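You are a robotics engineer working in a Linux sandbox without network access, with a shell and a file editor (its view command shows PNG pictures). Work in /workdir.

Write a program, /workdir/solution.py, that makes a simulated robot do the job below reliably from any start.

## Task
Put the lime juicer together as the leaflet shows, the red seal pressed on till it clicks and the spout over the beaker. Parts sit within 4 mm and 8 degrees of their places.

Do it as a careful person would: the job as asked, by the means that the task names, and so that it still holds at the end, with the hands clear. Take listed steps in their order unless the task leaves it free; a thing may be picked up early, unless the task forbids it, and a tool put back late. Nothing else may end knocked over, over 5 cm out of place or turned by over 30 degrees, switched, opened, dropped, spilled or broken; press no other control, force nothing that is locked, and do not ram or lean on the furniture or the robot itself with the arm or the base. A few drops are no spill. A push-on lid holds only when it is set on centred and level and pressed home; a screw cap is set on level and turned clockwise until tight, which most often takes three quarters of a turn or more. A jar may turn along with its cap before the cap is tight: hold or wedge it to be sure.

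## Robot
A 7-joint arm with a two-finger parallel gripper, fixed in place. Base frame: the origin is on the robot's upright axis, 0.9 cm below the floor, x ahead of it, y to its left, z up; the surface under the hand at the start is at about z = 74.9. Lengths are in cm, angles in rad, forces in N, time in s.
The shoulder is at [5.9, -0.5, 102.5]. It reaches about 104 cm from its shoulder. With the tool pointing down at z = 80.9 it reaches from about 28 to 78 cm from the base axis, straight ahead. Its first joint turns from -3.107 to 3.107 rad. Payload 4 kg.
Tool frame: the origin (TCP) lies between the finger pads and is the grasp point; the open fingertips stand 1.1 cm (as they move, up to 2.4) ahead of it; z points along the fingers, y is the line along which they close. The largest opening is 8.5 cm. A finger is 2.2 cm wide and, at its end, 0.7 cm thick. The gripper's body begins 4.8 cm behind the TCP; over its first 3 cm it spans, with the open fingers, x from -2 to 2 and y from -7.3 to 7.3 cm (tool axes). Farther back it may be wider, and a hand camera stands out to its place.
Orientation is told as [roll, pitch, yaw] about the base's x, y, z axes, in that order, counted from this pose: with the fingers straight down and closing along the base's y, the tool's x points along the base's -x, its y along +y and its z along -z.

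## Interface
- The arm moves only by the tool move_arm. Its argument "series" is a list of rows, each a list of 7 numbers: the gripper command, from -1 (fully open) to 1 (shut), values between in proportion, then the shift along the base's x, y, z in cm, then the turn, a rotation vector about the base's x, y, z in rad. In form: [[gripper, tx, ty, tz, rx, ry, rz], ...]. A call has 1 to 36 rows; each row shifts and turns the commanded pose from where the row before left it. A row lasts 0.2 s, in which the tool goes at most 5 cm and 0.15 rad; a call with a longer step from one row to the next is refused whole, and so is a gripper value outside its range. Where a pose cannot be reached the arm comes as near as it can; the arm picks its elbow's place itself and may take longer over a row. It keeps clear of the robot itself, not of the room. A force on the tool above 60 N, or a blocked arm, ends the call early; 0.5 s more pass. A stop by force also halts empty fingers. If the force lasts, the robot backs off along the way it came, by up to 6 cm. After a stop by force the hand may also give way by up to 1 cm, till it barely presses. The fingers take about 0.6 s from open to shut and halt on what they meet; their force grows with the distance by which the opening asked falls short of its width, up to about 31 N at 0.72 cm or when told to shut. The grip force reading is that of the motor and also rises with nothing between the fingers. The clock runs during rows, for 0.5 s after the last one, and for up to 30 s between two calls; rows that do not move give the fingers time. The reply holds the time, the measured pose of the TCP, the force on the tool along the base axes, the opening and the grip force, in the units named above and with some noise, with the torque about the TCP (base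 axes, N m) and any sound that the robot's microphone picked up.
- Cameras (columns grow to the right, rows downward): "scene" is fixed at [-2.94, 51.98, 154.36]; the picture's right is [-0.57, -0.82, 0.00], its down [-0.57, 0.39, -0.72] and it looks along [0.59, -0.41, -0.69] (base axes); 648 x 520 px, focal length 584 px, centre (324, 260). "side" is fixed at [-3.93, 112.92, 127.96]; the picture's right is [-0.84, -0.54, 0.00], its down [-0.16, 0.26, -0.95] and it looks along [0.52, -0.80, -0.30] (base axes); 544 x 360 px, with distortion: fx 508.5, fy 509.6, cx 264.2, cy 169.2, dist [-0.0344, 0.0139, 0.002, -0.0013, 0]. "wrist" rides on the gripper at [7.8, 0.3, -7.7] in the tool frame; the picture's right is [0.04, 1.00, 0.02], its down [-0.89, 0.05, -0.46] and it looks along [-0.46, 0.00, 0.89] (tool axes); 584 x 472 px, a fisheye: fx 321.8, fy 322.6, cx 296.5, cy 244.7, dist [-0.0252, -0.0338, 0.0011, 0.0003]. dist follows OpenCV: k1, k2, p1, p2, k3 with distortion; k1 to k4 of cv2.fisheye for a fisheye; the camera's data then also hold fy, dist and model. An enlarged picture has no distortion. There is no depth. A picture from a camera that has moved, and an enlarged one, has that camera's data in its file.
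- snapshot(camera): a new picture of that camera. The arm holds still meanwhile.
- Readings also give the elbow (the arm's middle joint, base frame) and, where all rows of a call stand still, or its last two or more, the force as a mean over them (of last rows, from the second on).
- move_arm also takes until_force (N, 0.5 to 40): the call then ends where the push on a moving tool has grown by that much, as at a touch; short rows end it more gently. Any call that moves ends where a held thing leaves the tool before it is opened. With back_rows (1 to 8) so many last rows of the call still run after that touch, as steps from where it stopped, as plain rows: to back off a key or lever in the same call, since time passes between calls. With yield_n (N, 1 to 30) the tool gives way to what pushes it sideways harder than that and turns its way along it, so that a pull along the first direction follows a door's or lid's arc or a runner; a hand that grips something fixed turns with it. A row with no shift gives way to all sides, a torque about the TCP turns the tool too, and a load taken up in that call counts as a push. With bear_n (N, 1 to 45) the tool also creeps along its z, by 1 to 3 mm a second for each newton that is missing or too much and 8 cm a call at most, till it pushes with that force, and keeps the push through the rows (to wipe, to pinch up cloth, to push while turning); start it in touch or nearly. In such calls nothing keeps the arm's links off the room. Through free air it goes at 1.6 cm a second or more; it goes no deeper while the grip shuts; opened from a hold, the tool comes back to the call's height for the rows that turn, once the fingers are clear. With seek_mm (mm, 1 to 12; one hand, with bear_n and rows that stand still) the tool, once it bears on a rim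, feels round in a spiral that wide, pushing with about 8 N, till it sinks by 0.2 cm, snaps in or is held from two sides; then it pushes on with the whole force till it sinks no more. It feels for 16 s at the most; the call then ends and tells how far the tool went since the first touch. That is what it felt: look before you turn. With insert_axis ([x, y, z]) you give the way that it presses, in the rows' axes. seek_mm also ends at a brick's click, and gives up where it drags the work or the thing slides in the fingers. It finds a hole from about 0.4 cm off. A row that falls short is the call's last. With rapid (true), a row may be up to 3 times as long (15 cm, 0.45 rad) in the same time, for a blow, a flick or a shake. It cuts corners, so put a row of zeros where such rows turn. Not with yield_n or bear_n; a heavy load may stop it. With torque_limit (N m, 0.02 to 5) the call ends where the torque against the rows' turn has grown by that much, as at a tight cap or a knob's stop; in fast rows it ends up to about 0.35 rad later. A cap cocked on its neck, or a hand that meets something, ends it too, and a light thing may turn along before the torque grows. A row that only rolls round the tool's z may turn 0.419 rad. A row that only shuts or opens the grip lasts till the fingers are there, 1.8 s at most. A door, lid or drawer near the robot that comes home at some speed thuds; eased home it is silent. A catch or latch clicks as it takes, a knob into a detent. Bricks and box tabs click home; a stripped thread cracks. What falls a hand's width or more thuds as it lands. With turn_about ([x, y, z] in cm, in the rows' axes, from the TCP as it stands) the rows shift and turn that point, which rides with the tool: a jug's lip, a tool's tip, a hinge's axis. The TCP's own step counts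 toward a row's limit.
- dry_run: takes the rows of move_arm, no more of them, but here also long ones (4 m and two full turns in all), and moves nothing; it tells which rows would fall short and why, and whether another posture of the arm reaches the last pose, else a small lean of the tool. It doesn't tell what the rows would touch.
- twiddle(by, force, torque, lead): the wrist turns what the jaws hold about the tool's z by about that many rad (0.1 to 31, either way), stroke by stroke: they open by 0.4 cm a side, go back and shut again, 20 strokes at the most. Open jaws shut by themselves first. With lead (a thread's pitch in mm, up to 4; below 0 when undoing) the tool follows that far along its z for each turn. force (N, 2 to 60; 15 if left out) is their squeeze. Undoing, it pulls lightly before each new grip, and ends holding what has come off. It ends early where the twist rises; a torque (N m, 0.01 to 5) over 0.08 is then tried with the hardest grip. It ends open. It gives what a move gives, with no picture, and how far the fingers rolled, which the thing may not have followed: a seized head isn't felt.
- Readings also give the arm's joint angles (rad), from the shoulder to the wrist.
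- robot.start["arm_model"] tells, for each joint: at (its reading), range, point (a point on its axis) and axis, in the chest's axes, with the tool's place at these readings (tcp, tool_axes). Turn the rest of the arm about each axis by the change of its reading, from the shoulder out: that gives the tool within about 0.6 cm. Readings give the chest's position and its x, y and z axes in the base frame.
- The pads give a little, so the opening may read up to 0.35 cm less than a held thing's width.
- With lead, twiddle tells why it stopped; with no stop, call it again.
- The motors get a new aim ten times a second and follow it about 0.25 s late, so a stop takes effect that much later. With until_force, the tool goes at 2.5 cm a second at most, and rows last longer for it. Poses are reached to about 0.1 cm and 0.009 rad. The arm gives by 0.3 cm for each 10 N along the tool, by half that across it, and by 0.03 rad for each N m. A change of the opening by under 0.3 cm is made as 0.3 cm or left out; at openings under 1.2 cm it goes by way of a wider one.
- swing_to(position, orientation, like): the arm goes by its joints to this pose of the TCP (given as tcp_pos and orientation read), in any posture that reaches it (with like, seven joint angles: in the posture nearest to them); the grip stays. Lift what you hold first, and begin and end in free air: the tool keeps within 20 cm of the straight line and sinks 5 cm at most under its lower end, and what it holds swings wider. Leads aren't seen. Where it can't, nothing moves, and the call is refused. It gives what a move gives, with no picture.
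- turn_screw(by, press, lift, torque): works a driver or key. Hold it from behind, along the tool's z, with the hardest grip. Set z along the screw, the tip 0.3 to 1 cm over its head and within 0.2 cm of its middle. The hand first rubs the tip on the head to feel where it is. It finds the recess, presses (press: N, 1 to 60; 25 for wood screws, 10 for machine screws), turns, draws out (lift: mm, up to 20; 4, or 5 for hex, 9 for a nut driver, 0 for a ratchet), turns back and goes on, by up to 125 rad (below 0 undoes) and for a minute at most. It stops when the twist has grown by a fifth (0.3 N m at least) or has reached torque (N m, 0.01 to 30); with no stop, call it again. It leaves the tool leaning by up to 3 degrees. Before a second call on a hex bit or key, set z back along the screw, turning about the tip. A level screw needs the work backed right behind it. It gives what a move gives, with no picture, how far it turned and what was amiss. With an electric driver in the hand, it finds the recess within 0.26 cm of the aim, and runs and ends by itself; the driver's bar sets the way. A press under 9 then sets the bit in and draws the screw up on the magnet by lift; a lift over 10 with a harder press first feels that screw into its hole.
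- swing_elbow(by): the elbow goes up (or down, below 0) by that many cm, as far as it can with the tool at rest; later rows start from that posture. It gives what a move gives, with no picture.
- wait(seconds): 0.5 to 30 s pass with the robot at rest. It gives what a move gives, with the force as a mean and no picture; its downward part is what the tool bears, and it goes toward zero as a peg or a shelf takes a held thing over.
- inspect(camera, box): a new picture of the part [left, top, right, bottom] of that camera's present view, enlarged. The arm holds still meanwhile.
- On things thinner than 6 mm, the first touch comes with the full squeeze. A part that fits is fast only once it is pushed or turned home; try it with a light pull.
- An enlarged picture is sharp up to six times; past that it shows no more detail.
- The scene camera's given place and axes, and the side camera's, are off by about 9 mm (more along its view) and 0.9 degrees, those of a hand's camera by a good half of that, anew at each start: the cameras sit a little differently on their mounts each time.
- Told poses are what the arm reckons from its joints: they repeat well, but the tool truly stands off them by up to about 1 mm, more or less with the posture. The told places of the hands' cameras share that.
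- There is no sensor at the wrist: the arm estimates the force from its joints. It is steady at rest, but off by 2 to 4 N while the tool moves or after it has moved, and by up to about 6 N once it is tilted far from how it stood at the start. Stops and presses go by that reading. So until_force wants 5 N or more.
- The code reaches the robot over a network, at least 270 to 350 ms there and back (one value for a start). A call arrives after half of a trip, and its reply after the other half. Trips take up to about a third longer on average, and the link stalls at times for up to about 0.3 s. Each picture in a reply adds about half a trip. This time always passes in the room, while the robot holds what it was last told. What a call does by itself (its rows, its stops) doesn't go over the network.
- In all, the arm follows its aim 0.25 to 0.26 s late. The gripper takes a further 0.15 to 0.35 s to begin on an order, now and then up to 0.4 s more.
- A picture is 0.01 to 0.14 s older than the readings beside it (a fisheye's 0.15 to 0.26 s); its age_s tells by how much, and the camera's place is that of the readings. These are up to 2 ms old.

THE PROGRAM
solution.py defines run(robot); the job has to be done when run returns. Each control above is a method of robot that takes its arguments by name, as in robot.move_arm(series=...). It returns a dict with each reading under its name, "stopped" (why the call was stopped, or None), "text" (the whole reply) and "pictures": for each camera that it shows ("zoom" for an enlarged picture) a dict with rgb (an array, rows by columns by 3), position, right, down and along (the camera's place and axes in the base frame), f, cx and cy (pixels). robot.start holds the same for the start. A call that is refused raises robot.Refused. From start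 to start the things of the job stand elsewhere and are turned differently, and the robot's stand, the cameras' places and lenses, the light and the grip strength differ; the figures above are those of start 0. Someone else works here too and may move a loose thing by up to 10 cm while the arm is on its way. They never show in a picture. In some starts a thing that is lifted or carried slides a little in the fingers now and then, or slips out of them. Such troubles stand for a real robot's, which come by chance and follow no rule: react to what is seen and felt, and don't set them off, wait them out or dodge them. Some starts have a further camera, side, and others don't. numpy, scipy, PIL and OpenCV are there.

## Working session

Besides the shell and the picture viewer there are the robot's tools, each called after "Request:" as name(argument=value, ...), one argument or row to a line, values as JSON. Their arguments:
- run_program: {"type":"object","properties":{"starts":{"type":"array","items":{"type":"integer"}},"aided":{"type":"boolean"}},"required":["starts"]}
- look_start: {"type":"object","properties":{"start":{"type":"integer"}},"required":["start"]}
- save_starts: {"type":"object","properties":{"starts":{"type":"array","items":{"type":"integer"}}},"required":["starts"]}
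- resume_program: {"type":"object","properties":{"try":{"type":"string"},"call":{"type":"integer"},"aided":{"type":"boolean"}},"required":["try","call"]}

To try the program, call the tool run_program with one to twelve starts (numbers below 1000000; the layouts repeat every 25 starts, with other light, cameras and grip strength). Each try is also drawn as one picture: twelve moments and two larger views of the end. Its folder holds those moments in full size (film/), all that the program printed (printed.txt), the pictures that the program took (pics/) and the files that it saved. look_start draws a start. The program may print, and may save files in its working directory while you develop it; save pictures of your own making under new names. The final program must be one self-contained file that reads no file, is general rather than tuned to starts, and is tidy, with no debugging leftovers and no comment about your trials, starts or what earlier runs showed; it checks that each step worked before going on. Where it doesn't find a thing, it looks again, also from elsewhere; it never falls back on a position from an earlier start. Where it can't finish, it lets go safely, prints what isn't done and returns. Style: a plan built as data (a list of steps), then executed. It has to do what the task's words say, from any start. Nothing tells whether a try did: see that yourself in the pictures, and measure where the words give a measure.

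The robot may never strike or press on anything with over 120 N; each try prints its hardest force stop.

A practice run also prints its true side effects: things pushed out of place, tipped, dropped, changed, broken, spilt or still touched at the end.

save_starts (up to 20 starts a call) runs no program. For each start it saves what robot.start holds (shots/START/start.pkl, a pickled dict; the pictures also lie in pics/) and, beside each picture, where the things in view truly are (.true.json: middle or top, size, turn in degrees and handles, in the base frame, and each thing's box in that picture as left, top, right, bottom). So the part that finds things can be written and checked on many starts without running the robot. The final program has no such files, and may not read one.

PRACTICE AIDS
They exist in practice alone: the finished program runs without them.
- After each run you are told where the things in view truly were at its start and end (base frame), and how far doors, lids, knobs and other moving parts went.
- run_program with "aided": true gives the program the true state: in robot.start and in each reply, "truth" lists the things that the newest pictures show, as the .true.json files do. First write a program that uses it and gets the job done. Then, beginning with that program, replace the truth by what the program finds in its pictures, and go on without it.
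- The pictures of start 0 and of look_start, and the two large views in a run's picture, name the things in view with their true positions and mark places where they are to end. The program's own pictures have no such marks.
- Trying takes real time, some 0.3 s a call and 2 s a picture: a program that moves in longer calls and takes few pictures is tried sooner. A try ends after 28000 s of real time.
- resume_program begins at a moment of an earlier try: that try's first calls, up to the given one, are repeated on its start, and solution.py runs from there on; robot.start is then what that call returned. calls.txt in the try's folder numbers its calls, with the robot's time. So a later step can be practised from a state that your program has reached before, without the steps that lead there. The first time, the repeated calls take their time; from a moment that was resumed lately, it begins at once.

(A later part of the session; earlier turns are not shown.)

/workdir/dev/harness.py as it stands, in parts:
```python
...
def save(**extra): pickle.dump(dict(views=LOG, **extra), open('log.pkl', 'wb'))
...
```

Request:
run_program(
  starts=[1009,1010,1011,1012,1013,1014,1015,1016,1017,1018,1019,1020],
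)

```text
start 1009: the program ran to its end; ended at 651 s after 318 calls; force stops 0; side effects: none; picture: runs/033_start1009/film.png
truly, at the start (base frame, cm): juicer base middle [60.9, -31.0, 81.5], turned -170.0 degrees; juice beaker middle [38.5, -30.0, 77.4], turned 83.0 degrees; juice bowl middle [68.4, -52.9, 75.3], turned 107.0 degrees; pulp sieve middle [44.7, -47.5, 74.7], turned -143.0 degrees; drive coupling middle [42.4, -12.8, 74.8], turned -179.0 degrees; reamer cone middle [48.7, -11.2, 75.4], turned 90.0 degrees; splash guard middle [62.9, -1.2, 75.7], turned -36.0 degrees; juicer lid middle [45.9, 19.0, 74.9], turned 6.0 degrees; shaft seal middle [71.9, -13.2, 73.6], turned -11.0 degrees
truly, at the end (base frame, cm): juicer base middle [60.9, -31.0, 81.5], turned -170.0 degrees; juice beaker middle [54.3, -32.1, 78.4], turned 93.0 degrees; juice bowl middle [62.7, -30.7, 87.3], turned -169.0 degrees; pulp sieve middle [64.4, -30.3, 89.4], turned -87.0 degrees; drive coupling middle [64.5, -30.3, 88.9], turned 130.0 degrees; reamer cone middle [64.5, -30.3, 90.8], turned 130.0 degrees; splash guard middle [64.4, -30.2, 92.2], turned -115.0 degrees; juicer lid middle [64.5, -30.2, 95.8], turned -104.0 degrees
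lid: the lid is not where it was
The juicer is put together.

start 1010: the program ran to its end; ended at 556 s after 277 calls; force stops 0; side effects: none; picture: runs/033_start1010/film.png
truly, at the start (base frame, cm): juicer base middle [65.4, -20.0, 82.1], turned 47.0 degrees; juice beaker middle [48.6, -23.4, 78.2], turned -169.0 degrees; juice bowl middle [73.4, 2.8, 76.2], turned 72.0 degrees; pulp sieve middle [47.7, 16.1, 75.6], turned 55.0 degrees; drive coupling middle [46.9, -13.0, 75.7], turned 102.0 degrees; reamer cone middle [60.4, -0.9, 76.3], turned -7.0 degrees; splash guard middle [57.1, -42.7, 76.6], turned 179.0 degrees; juicer lid middle [81.0, -43.3, 75.8], turned 104.0 degrees; shaft seal middle [62.5, 11.6, 74.6], turned 43.0 degrees
truly, at the end (base frame, cm): juicer base middle [65.4, -20.0, 82.1], turned 47.0 degrees; juice beaker middle [69.8, -15.3, 79.2], turned -90.0 degrees; juice bowl middle [64.2, -21.3, 87.6], turned 47.0 degrees; pulp sieve middle [63.1, -22.5, 89.6], turned 12.0 degrees; drive coupling middle [63.1, -22.5, 89.1], turned 47.0 degrees; reamer cone middle [63.1, -22.4, 90.9], turned -13.0 degrees; splash guard middle [63.1, -22.5, 92.3], turned -165.0 degrees; juicer lid middle [63.2, -22.5, 95.7], turned 106.0 degrees; shaft seal middle [63.1, -22.5, 87.2], turned -1.0 degrees
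The juicer is put together.

start 1011: the program ran to its end; ended at 609 s after 309 calls; force stops 0; side effects: none; picture: runs/033_start1011/film.png
truly, at the start (base frame, cm): juicer base middle [56.2, 2.1, 81.9], turned -102.0 degrees; juice beaker middle [44.1, -13.7, 77.8], turned 91.0 degrees; juice bowl middle [60.8, 19.6, 75.7], turned 173.0 degrees; pulp sieve middle [64.3, -29.6, 75.1], turned -38.0 degrees; drive coupling middle [49.2, 18.2, 75.2], turned -121.0 degrees; reamer cone middle [34.2, -10.3, 75.8], turned 37.0 degrees; splash guard middle [37.0, -31.5, 76.1], turned 75.0 degrees; juicer lid middle [38.1, 42.5, 75.3], turned 129.0 degrees; shaft seal middle [55.2, 33.3, 74.0], turned -55.0 degrees
truly, at the end (base frame, cm): juicer base middle [55.7, -3.3, 81.9], turned -103.0 degrees; juice beaker middle [54.3, -9.7, 78.8], turned 2.0 degrees; juice bowl middle [56.1, -1.5, 87.7], turned -103.0 degrees; pulp sieve middle [56.6, 0.2, 89.8], turned -20.0 degrees; drive coupling middle [56.5, 0.2, 89.3], turned -162.0 degrees; reamer cone middle [56.6, 0.3, 91.2], turned 78.0 degrees; splash guard middle [56.5, 0.2, 92.6], turned 123.0 degrees; juicer lid middle [56.5, 0.2, 96.2], turned 71.0 degrees; shaft seal middle [56.5, 0.2, 87.3], turned -79.0 degrees
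beaker: the base is not where it was
The juicer is put together.

start 1012: the program ran to its end; ended at 546 s after 282 calls; force stops 0; side effects: none; picture: runs/033_start1012/film.png
truly, at the start (base frame, cm): juicer base middle [63.9, 5.3, 81.4], turned -37.0 degrees; juice beaker middle [45.9, -16.9, 77.3], turned -142.0 degrees; juice bowl middle [60.6, 33.0, 75.2], turned -113.0 degrees; pulp sieve middle [42.2, 37.2, 74.6], turned 12.0 degrees; drive coupling middle [49.3, -7.2, 74.7], turned 61.0 degrees; reamer cone middle [41.6, 13.7, 75.3], turned -102.0 degrees; splash guard middle [67.3, -19.4, 75.6], turned 34.0 degrees; juicer lid middle [41.9, -32.4, 74.8], turned 159.0 degrees; shaft seal middle [44.1, 8.6, 73.5], turned -146.0 degrees
truly, at the end (base frame, cm): juicer base middle [63.9, 5.3, 81.4], turned -37.0 degrees; juice beaker middle [69.1, 1.4, 78.4], turned -148.0 degrees; juice bowl middle [62.3, 6.5, 87.2], turned -37.0 degrees; pulp sieve middle [61.0, 7.4, 89.3], turned -25.0 degrees; drive coupling middle [60.9, 7.5, 88.8], turned 83.0 degrees; reamer cone middle [60.9, 7.6, 90.7], turned -96.0 degrees; splash guard middle [60.9, 7.5, 92.2], turned 57.0 degrees; juicer lid middle [60.9, 7.5, 95.7], turned -148.0 degrees
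The juicer is put together.

start 1013: the program ran to its end; ended at 581 s after 290 calls; force stops 0; side effects: none; picture: runs/033_start1013/film.png
truly, at the start (base frame, cm): juicer base middle [56.9, -5.4, 82.7], turned -104.0 degrees; juice beaker middle [72.0, -7.4, 78.8], turned -19.0 degrees; juice bowl middle [67.2, 25.0, 76.8], turned 131.0 degrees; pulp sieve middle [59.8, -27.4, 76.2], turned 144.0 degrees; drive coupling middle [72.4, -1.4, 76.3], turned 121.0 degrees; reamer cone middle [40.4, -0.7, 76.9], turned -114.0 degrees; splash guard middle [39.5, -17.9, 77.1], turned 28.0 degrees; juicer lid middle [44.4, 30.6, 76.4], turned 157.0 degrees; shaft seal middle [51.0, 15.4, 75.2], turned 62.0 degrees
truly, at the end (base frame, cm): juicer base middle [56.9, -5.4, 82.7], turned -104.0 degrees; juice beaker middle [55.4, -11.4, 79.8], turned -122.0 degrees; juice bowl middle [57.4, -3.4, 88.3], turned -103.0 degrees; pulp sieve middle [57.7, -1.8, 90.3], turned 164.0 degrees; drive coupling middle [57.7, -2.0, 89.9], turned 136.0 degrees; reamer cone middle [57.8, -2.0, 91.7], turned -104.0 degrees; splash guard middle [57.7, -1.9, 93.1], turned 44.0 degrees; juicer lid middle [57.6, -2.0, 96.5], turned 114.0 degrees; shaft seal middle [57.7, -2.0, 87.9], turned 48.0 degrees
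The juicer is put together.

start 1014: the program ran to its end; ended at 669 s after 321 calls; force stops 0; side effects: none; picture: runs/033_start1014/film.png
truly, at the start (base frame, cm): juicer base middle [73.2, -6.0, 82.4], turned 123.0 degrees; juice beaker middle [54.5, -13.1, 78.5], turned 145.0 degrees; juice bowl middle [74.6, 20.6, 76.5], turned -54.0 degrees; pulp sieve middle [82.7, -28.2, 75.9], turned -131.0 degrees; drive coupling middle [46.8, -21.1, 76.0], turned -60.0 degrees; reamer cone middle [49.9, -3.8, 76.6], turned 46.0 degrees; splash guard middle [51.6, -36.0, 76.8], turned 70.0 degrees; juicer lid middle [52.9, 36.4, 76.1], turned 172.0 degrees; shaft seal middle [46.3, 1.8, 74.9], turned 23.0 degrees
truly, at the end (base frame, cm): juicer base middle [73.2, -6.0, 82.4], turned 123.0 degrees; juice beaker middle [69.8, -0.7, 79.5], turned 104.0 degrees; juice bowl middle [74.3, -7.5, 88.0], turned 123.0 degrees; pulp sieve middle [75.0, -8.9, 90.0], turned -96.0 degrees; drive coupling middle [75.1, -8.9, 89.6], turned -118.0 degrees; reamer cone middle [75.2, -8.9, 91.4], turned 123.0 degrees; splash guard middle [75.1, -9.0, 92.8], turned 134.0 degrees; juicer lid middle [75.2, -8.9, 96.2], turned 100.0 degrees; shaft seal middle [75.1, -8.9, 87.6], turned 69.0 degrees
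sieve: the sieve is not where it was
The juicer is put together.

start 1015: the program ran to its end; ended at 546 s after 283 calls; force stops 0; side effects: none; picture: runs/033_start1015/film.png
truly, at the start (base frame, cm): juicer base middle [64.6, -11.8, 82.6], turned -88.0 degrees; juice beaker middle [39.8, -27.3, 78.7], turned 110.0 degrees; juice bowl middle [55.5, 13.5, 76.7], turned 45.0 degrees; pulp sieve middle [51.4, -44.3, 76.2], turned 60.0 degrees; drive coupling middle [32.5, -2.0, 76.3], turned 70.0 degrees; reamer cone middle [43.4, -4.9, 76.9], turned -140.0 degrees; splash guard middle [36.3, 13.4, 77.1], turned 10.0 degrees; juicer lid middle [67.2, -38.2, 76.4], turned -66.0 degrees; shaft seal middle [59.1, -0.9, 75.2], turned 66.0 degrees
truly, at the end (base frame, cm): juicer base middle [64.6, -11.8, 82.6], turned -88.0 degrees; juice beaker middle [64.8, -18.0, 79.7], turned 67.0 degrees; juice bowl middle [64.5, -10.1, 88.0], turned -88.0 degrees; pulp sieve middle [64.5, -8.5, 89.9], turned 108.0 degrees; drive coupling middle [64.5, -8.4, 89.5], turned 92.0 degrees; reamer cone middle [64.6, -8.5, 91.2], turned -148.0 degrees; splash guard middle [64.5, -8.5, 92.6], turned -33.0 degrees; juicer lid middle [64.5, -8.5, 95.9], turned -49.0 degrees; shaft seal middle [64.5, -8.4, 87.6], turned 83.0 degrees
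The juicer is put together.

start 1016: the program ran to its end; ended at 736 s after 335 calls; force stops 0; side effects: none; picture: runs/033_start1016/film.png
truly, at the start (base frame, cm): juicer base middle [45.7, -13.1, 81.6], turned 162.0 degrees; juice beaker middle [41.2, -32.2, 77.8], turned -2.0 degrees; juice bowl middle [59.3, 6.4, 75.7], turned 71.0 degrees; pulp sieve middle [72.3, -36.6, 75.2], turned 109.0 degrees; drive coupling middle [67.2, -7.6, 75.2], turned 105.0 degrees; reamer cone middle [34.7, -24.6, 75.9], turned 143.0 degrees; splash guard middle [40.3, -52.4, 76.1], turned 78.0 degrees; juicer lid middle [39.2, 12.3, 75.4], turned 75.0 degrees; shaft seal middle [32.4, -10.4, 74.1], turned -94.0 degrees
truly, at the end (base frame, cm): juicer base middle [45.8, -13.1, 81.6], turned 162.0 degrees; juice beaker middle [39.7, -11.2, 78.7], turned 27.0 degrees; juice bowl middle [47.5, -13.7, 87.2], turned 163.0 degrees; pulp sieve middle [49.0, -14.2, 89.2], turned 76.0 degrees; drive coupling middle [49.1, -14.2, 88.7], turned 42.0 degrees; reamer cone middle [49.1, -14.2, 90.5], turned 162.0 degrees; splash guard middle [49.0, -14.2, 91.9], turned 105.0 degrees; juicer lid middle [49.1, -14.2, 95.3], turned 42.0 degrees; shaft seal middle [49.0, -14.2, 86.8], turned 37.0 degrees
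seal: the seal has shifted in the fingers
seal: the seal has slipped out of the fingers
bowl: the bowl has slipped out of the fingers
The juicer is put together.

start 1017: the program ran to its end; ended at 650 s after 342 calls; force stops 0; side effects: none; picture: runs/033_start1017/film.png
truly, at the start (base frame, cm): juicer base middle [76.3, 0.6, 82.1], turned -81.0 degrees; juice beaker middle [43.7, 14.3, 78.3], turned -146.0 degrees; juice bowl middle [62.7, 37.2, 76.2], turned 91.0 degrees; pulp sieve middle [44.5, 29.6, 75.7], turned -108.0 degrees; drive coupling middle [64.3, -11.8, 75.8], turned -123.0 degrees; reamer cone middle [47.4, 6.7, 76.4], turned -169.0 degrees; splash guard middle [54.2, -3.3, 76.6], turned 151.0 degrees; juicer lid middle [62.3, -31.6, 75.9], turned 84.0 degrees; shaft seal middle [40.6, 7.7, 74.7], turned -68.0 degrees
truly, at the end (base frame, cm): juicer base middle [76.3, 0.6, 82.1], turned -81.0 degrees; juice beaker middle [77.3, -5.5, 79.2], turned -152.0 degrees; juice bowl middle [76.1, 2.4, 87.6], turned -81.0 degrees; pulp sieve middle [75.9, 4.0, 89.5], turned -175.0 degrees; drive coupling middle [75.8, 4.0, 89.1], turned -81.0 degrees; reamer cone middle [75.8, 4.0, 90.9], turned -80.0 degrees; splash guard middle [75.8, 4.0, 92.2], turned 129.0 degrees; juicer lid middle [75.8, 4.0, 95.6], turned 123.0 degrees; shaft seal middle [75.8, 4.0, 87.2], turned 1.0 degrees
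lid: the lid is not where it was
The juicer is put together.

start 1018: the program ran to its end; ended at 634 s after 326 calls; force stops 0; side effects: none; picture: runs/033_start1018/film.png
truly, at the start (base frame, cm): juicer base middle [70.0, -2.1, 81.8], turned 37.0 degrees; juice beaker middle [46.1, -5.1, 77.7], turned -166.0 degrees; juice bowl middle [67.4, 31.6, 75.5], turned 98.0 degrees; pulp sieve middle [72.1, -21.7, 74.9], turned 64.0 degrees; drive coupling middle [75.2, 13.5, 75.0], turned 170.0 degrees; reamer cone middle [47.6, 11.2, 75.6], turned 156.0 degrees; splash guard middle [51.2, 28.9, 75.9], turned 11.0 degrees; juicer lid middle [49.0, -18.0, 75.1], turned -7.0 degrees; shaft seal middle [66.0, 20.2, 73.8], turned 57.0 degrees
truly, at the end (base frame, cm): juicer base middle [70.0, -2.1, 81.8], turned 37.0 degrees; juice beaker middle [75.5, 1.9, 78.7], turned -84.0 degrees; juice bowl middle [68.5, -3.2, 87.7], turned 36.0 degrees; pulp sieve middle [67.2, -4.2, 89.8], turned 88.0 degrees; drive coupling middle [67.1, -4.2, 89.3], turned 156.0 degrees; reamer cone middle [67.2, -4.2, 91.2], turned 156.0 degrees; splash guard middle [67.2, -4.3, 92.7], turned -28.0 degrees; juicer lid middle [67.2, -4.2, 96.3], turned 14.0 degrees
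seal: the seal has slipped out of the fingers
The juicer is put together.

start 1019: the program ran to its end; ended at 690 s after 333 calls; force stops 0; side effects: none; picture: runs/033_start1019/film.png
truly, at the start (base frame, cm): juicer base middle [68.1, -8.8, 82.1], turned 108.0 degrees; juice beaker middle [38.0, -12.5, 78.2], turned 176.0 degrees; juice bowl middle [69.3, -30.6, 76.1], turned 17.0 degrees; pulp sieve middle [58.8, 17.8, 75.6], turned 8.0 degrees; drive coupling middle [36.3, 4.7, 75.6], turned -145.0 degrees; reamer cone middle [42.2, -2.9, 76.3], turned 79.0 degrees; splash guard middle [42.1, 25.8, 76.5], turned 104.0 degrees; juicer lid middle [44.4, -35.9, 75.8], turned -86.0 degrees; shaft seal middle [50.8, -9.6, 74.5], turned 122.0 degrees
truly, at the end (base frame, cm): juicer base middle [68.1, -8.8, 82.1], turned 108.0 degrees; juice beaker middle [66.2, -2.7, 79.2], turned -63.0 degrees; juice bowl middle [68.7, -10.5, 87.8], turned 108.0 degrees; pulp sieve middle [69.2, -12.1, 89.7], turned -2.0 degrees; drive coupling middle [69.2, -12.1, 89.3], turned -132.0 degrees; reamer cone middle [69.3, -12.1, 91.1], turned 108.0 degrees; splash guard middle [69.2, -12.2, 92.5], turned 32.0 degrees; juicer lid middle [69.2, -12.1, 95.9], turned -53.0 degrees; shaft seal middle [69.2, -12.1, 87.3], turned 141.0 degrees
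beaker: stopped in row 3: the force on the tool changed by as much as was asked
cone: the cone is not where it was
The juicer is put together.

start 1020: the program ran to its end; ended at 540 s after 279 calls; force stops 0; side effects: none; picture: runs/033_start1020/film.png
truly, at the start (base frame, cm): juicer base middle [60.2, -11.1, 82.1], turned -176.0 degrees; juice beaker middle [65.0, -41.1, 78.3], turned 75.0 degrees; juice bowl middle [56.6, -59.7, 76.3], turned -154.0 degrees; pulp sieve middle [47.0, 19.8, 75.8], turned -7.0 degrees; drive coupling middle [46.0, -22.6, 75.8], turned -175.0 degrees; reamer cone middle [53.0, -36.7, 76.5], turned -29.0 degrees; splash guard middle [68.8, -28.1, 76.7], turned 71.0 degrees; juicer lid middle [66.8, 11.8, 76.0], turned -80.0 degrees; shaft seal middle [42.4, 0.4, 74.8], turned -53.0 degrees
truly, at the end (base frame, cm): juicer base middle [60.2, -11.1, 82.1], turned -176.0 degrees; juice beaker middle [54.2, -11.5, 79.2], turned 109.0 degrees; juice bowl middle [62.1, -11.0, 87.5], turned -175.0 degrees; pulp sieve middle [63.5, -11.0, 89.4], turned -64.0 degrees; drive coupling middle [63.6, -10.8, 89.0], turned -175.0 degrees; reamer cone middle [63.7, -10.8, 90.7], turned 5.0 degrees; splash guard middle [63.7, -10.9, 92.0], turned 104.0 degrees; juicer lid middle [63.7, -10.8, 95.3], turned -106.0 degrees; shaft seal middle [63.6, -10.8, 87.1], turned -62.0 degrees
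The juicer is put together.
```

```bash
cd /workdir && cmp solution.py dev/final_v1.py && echo same && ls runs | tail -15 && ls runs/033_start1019 && cat runs/033_start1019/printed.txt | head -60
```

```text
same
032_start156
032_start157
032_start158
033_start1009
033_start1010
033_start1011
033_start1012
033_start1013
033_start1014
033_start1015
033_start1016
033_start1017
033_start1018
033_start1019
033_start1020
calls.txt
film
film.png
pics
printed.txt
solution.py
beaker: stopped in row 3: the force on the tool changed by as much as was asked
cone: the cone is not where it was
The juicer is put together.
```

```bash
cd /workdir && for s in 1009 1010 1011 1012 1013 1014 1015 1016 1017 1018 1019 1020; do echo "== $s: $(wc -l < runs/033_start$s/calls.txt) calls"; cat runs/033_start$s/printed.txt; cmp runs/033_start$s/solution.py solution.py; done; ls runs/033_start1009/film; head -30 runs/033_start1009/calls.txt
```

```text
== 1009: 318 calls
lid: the lid is not where it was
The juicer is put together.
== 1010: 277 calls
The juicer is put together.
== 1011: 309 calls
beaker: the base is not where it was
The juicer is put together.
== 1012: 282 calls
The juicer is put together.
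== 1013: 290 calls
The juicer is put together.
== 1014: 321 calls
sieve: the sieve is not where it was
The juicer is put together.
== 1015: 283 calls
The juicer is put together.
== 1016: 335 calls
seal: the seal has shifted in the fingers
seal: the seal has slipped out of the fingers
bowl: the bowl has slipped out of the fingers
The juicer is put together.
== 1017: 342 calls
lid: the lid is not where it was
The juicer is put together.
== 1018: 326 calls
seal: the seal has slipped out of the fingers
The juicer is put together.
== 1019: 333 calls
beaker: stopped in row 3: the force on the tool changed by as much as was asked
cone: the cone is not where it was
The juicer is put together.
== 1020: 279 calls
The juicer is put together.
00_0s.png
01_22s.png
02_56s.png
03_96s.png
04_120s.png
05_164s.png
06_228s.png
07_288s.png
08_357s.png
09_443s.png
10_547s.png
11_651s.png
1 4.7 s move_arm
2 5.1 s snapshot
3 7.8 s move_arm
4 10.2 s swing_to
5 10.6 s snapshot
6 13.6 s move_arm
7 14.0 s snapshot
8 16.7 s move_arm
9 17.0 s snapshot
10 19.7 s move_arm
11 22.0 s swing_to
12 22.4 s snapshot
13 33.1 s move_arm
14 33.4 s inspect
15 36.2 s swing_to
16 38.9 s move_arm
17 39.2 s inspect
18 43.1 s move_arm
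19 43.4 s inspect
20 48.3 s move_arm
21 48.7 s inspect
22 52.2 s move_arm
23 52.5 s inspect
24 55.6 s swing_to
25 59.3 s move_arm
26 59.7 s inspect
27 78.2 s move_arm
28 78.5 s inspect
29 83.1 s move_arm
30 83.5 s inspect
```

View /workdir/runs/033_start1019/film.png

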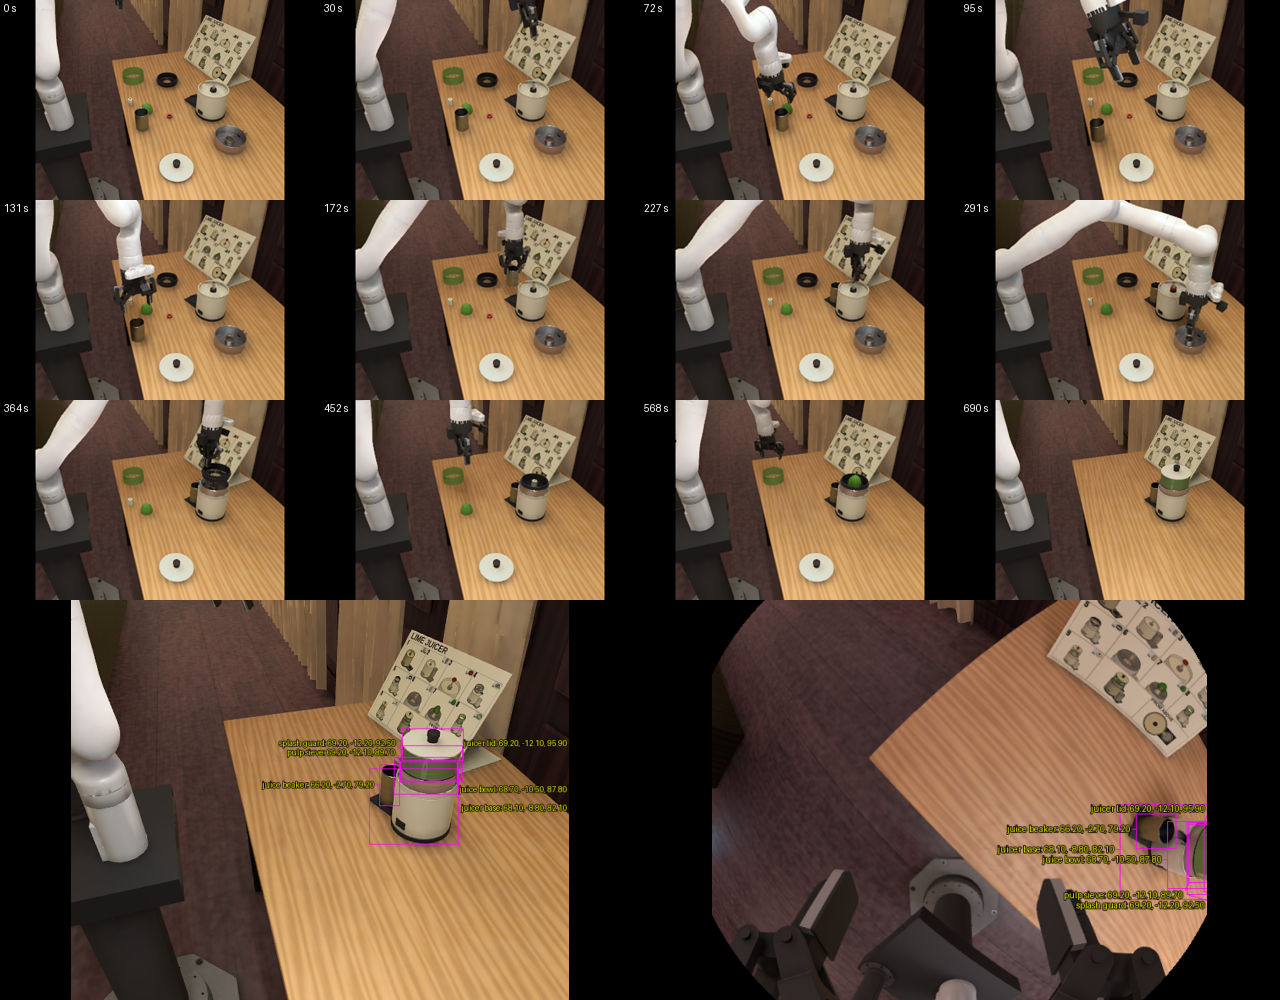

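```bash
cd /workdir && sed -n 18,60p runs/033_start1019/calls.txt; ls runs/033_start1019/pics | head -50; ls runs/033_start1019/film
```

```text
18 41.9 s move_arm
19 42.2 s inspect
20 45.7 s move_arm
21 46.1 s inspect
22 49.2 s swing_to
23 53.0 s move_arm
24 53.4 s inspect
25 71.9 s move_arm
26 72.3 s inspect
27 76.7 s move_arm
28 77.1 s inspect
29 79.9 s move_arm
30 82.0 s move_arm
31 83.8 s move_arm
32 86.1 s move_arm
33 89.4 s move_arm
34 91.5 s move_arm
35 94.6 s move_arm
36 97.4 s swing_to
37 97.8 s snapshot
38 100.5 s move_arm
39 100.9 s snapshot
40 103.5 s move_arm
41 103.9 s snapshot
42 106.5 s move_arm
43 108.8 s swing_to
44 109.2 s snapshot
45 111.9 s move_arm
46 112.3 s snapshot
47 131.3 s move_arm
48 131.7 s inspect
49 136.2 s move_arm
50 136.6 s inspect
51 143.4 s move_arm
52 143.8 s inspect
53 146.3 s move_arm
54 146.9 s inspect
55 150.2 s move_arm
56 150.6 s inspect
57 153.5 s move_arm
58 155.6 s move_arm
59 157.6 s move_arm
60 158.0 s inspect
000_scene.json
000_scene.png
000_side.json
000_side.png
000_wrist.json
000_wrist.png
002_wrist.json
002_wrist.png
005_wrist.json
005_wrist.png
008_wrist.json
008_wrist.png
012_wrist.json
012_wrist.png
014_wrist.json
014_wrist.png
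017_zoom.json
017_zoom.png
019_zoom.json
019_zoom.png
022_zoom.json
022_zoom.png
024_zoom.json
024_zoom.png
027_zoom.json
027_zoom.png
031_zoom.json
031_zoom.png
034_zoom.json
034_zoom.png
036_zoom.json
036_zoom.png
049_wrist.json
049_wrist.png
052_wrist.json
052_wrist.png
054_wrist.json
054_wrist.png
058_wrist.json
058_wrist.png
060_wrist.json
060_wrist.png
064_zoom.json
064_zoom.png
066_zoom.json
066_zoom.png
069_zoom.json
069_zoom.png
071_zoom.json
071_zoom.png
00_0s.png
01_30s.png
02_72s.png
03_95s.png
04_131s.png
05_172s.png
06_227s.png
07_291s.png
08_364s.png
09_452s.png
10_568s.png
11_690s.png
```

```bash
cd /workdir && python - <<'E'
from PIL import Image
d='runs/033_start1019/'
fs=['pics/034_zoom.png','pics/036_zoom.png','pics/064_zoom.png','film/02_72s.png','film/03_95s.png','film/04_131s.png']
W=Image.new('RGB',(1500,1000))
for i,f in enumerate(fs):
    im=Image.open(d+f).convert('RGB'); print(im.size); im.thumbnail((500,500)); W.paste(im,((i%3)*500,(i//3)*500))
W.save('/tmp/a.png')
E
grep -n "def take\|def pick\|def descend\|def grasp\|until_force" solution.py
```

```text
(584, 584)
(584, 584)
(584, 584)
(640, 400)
(640, 400)
(640, 400)
1005:        stopped = self.line(goal, 1.0, until_force=9)
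1740:    def pick(self, part, grasp, view):
1754:    def pick_by_edge(self, part, stroke):
1766:    def take(self, part, grip):
1782:            arm.line(raised(arm.aim, -left - 0.15), 0.15, rest=1, until_force=6)
1843:        if not arm.line(raised(tool, 0.8), 0.5, until_force=8):
1844:            arm.line(raised(tool, -0.15), 0.15, rest=1, until_force=6)
1858:        arm.line(end, 0.4, rest=1, until_force=6)
1908:        arm.line(raised(tool, -0.1), 0.15, rest=1, until_force=6)
1984:                arm.line(raised(arm.aim, self.room.table - arm.pose[2, 3]), 0.3, until_force=6)
```

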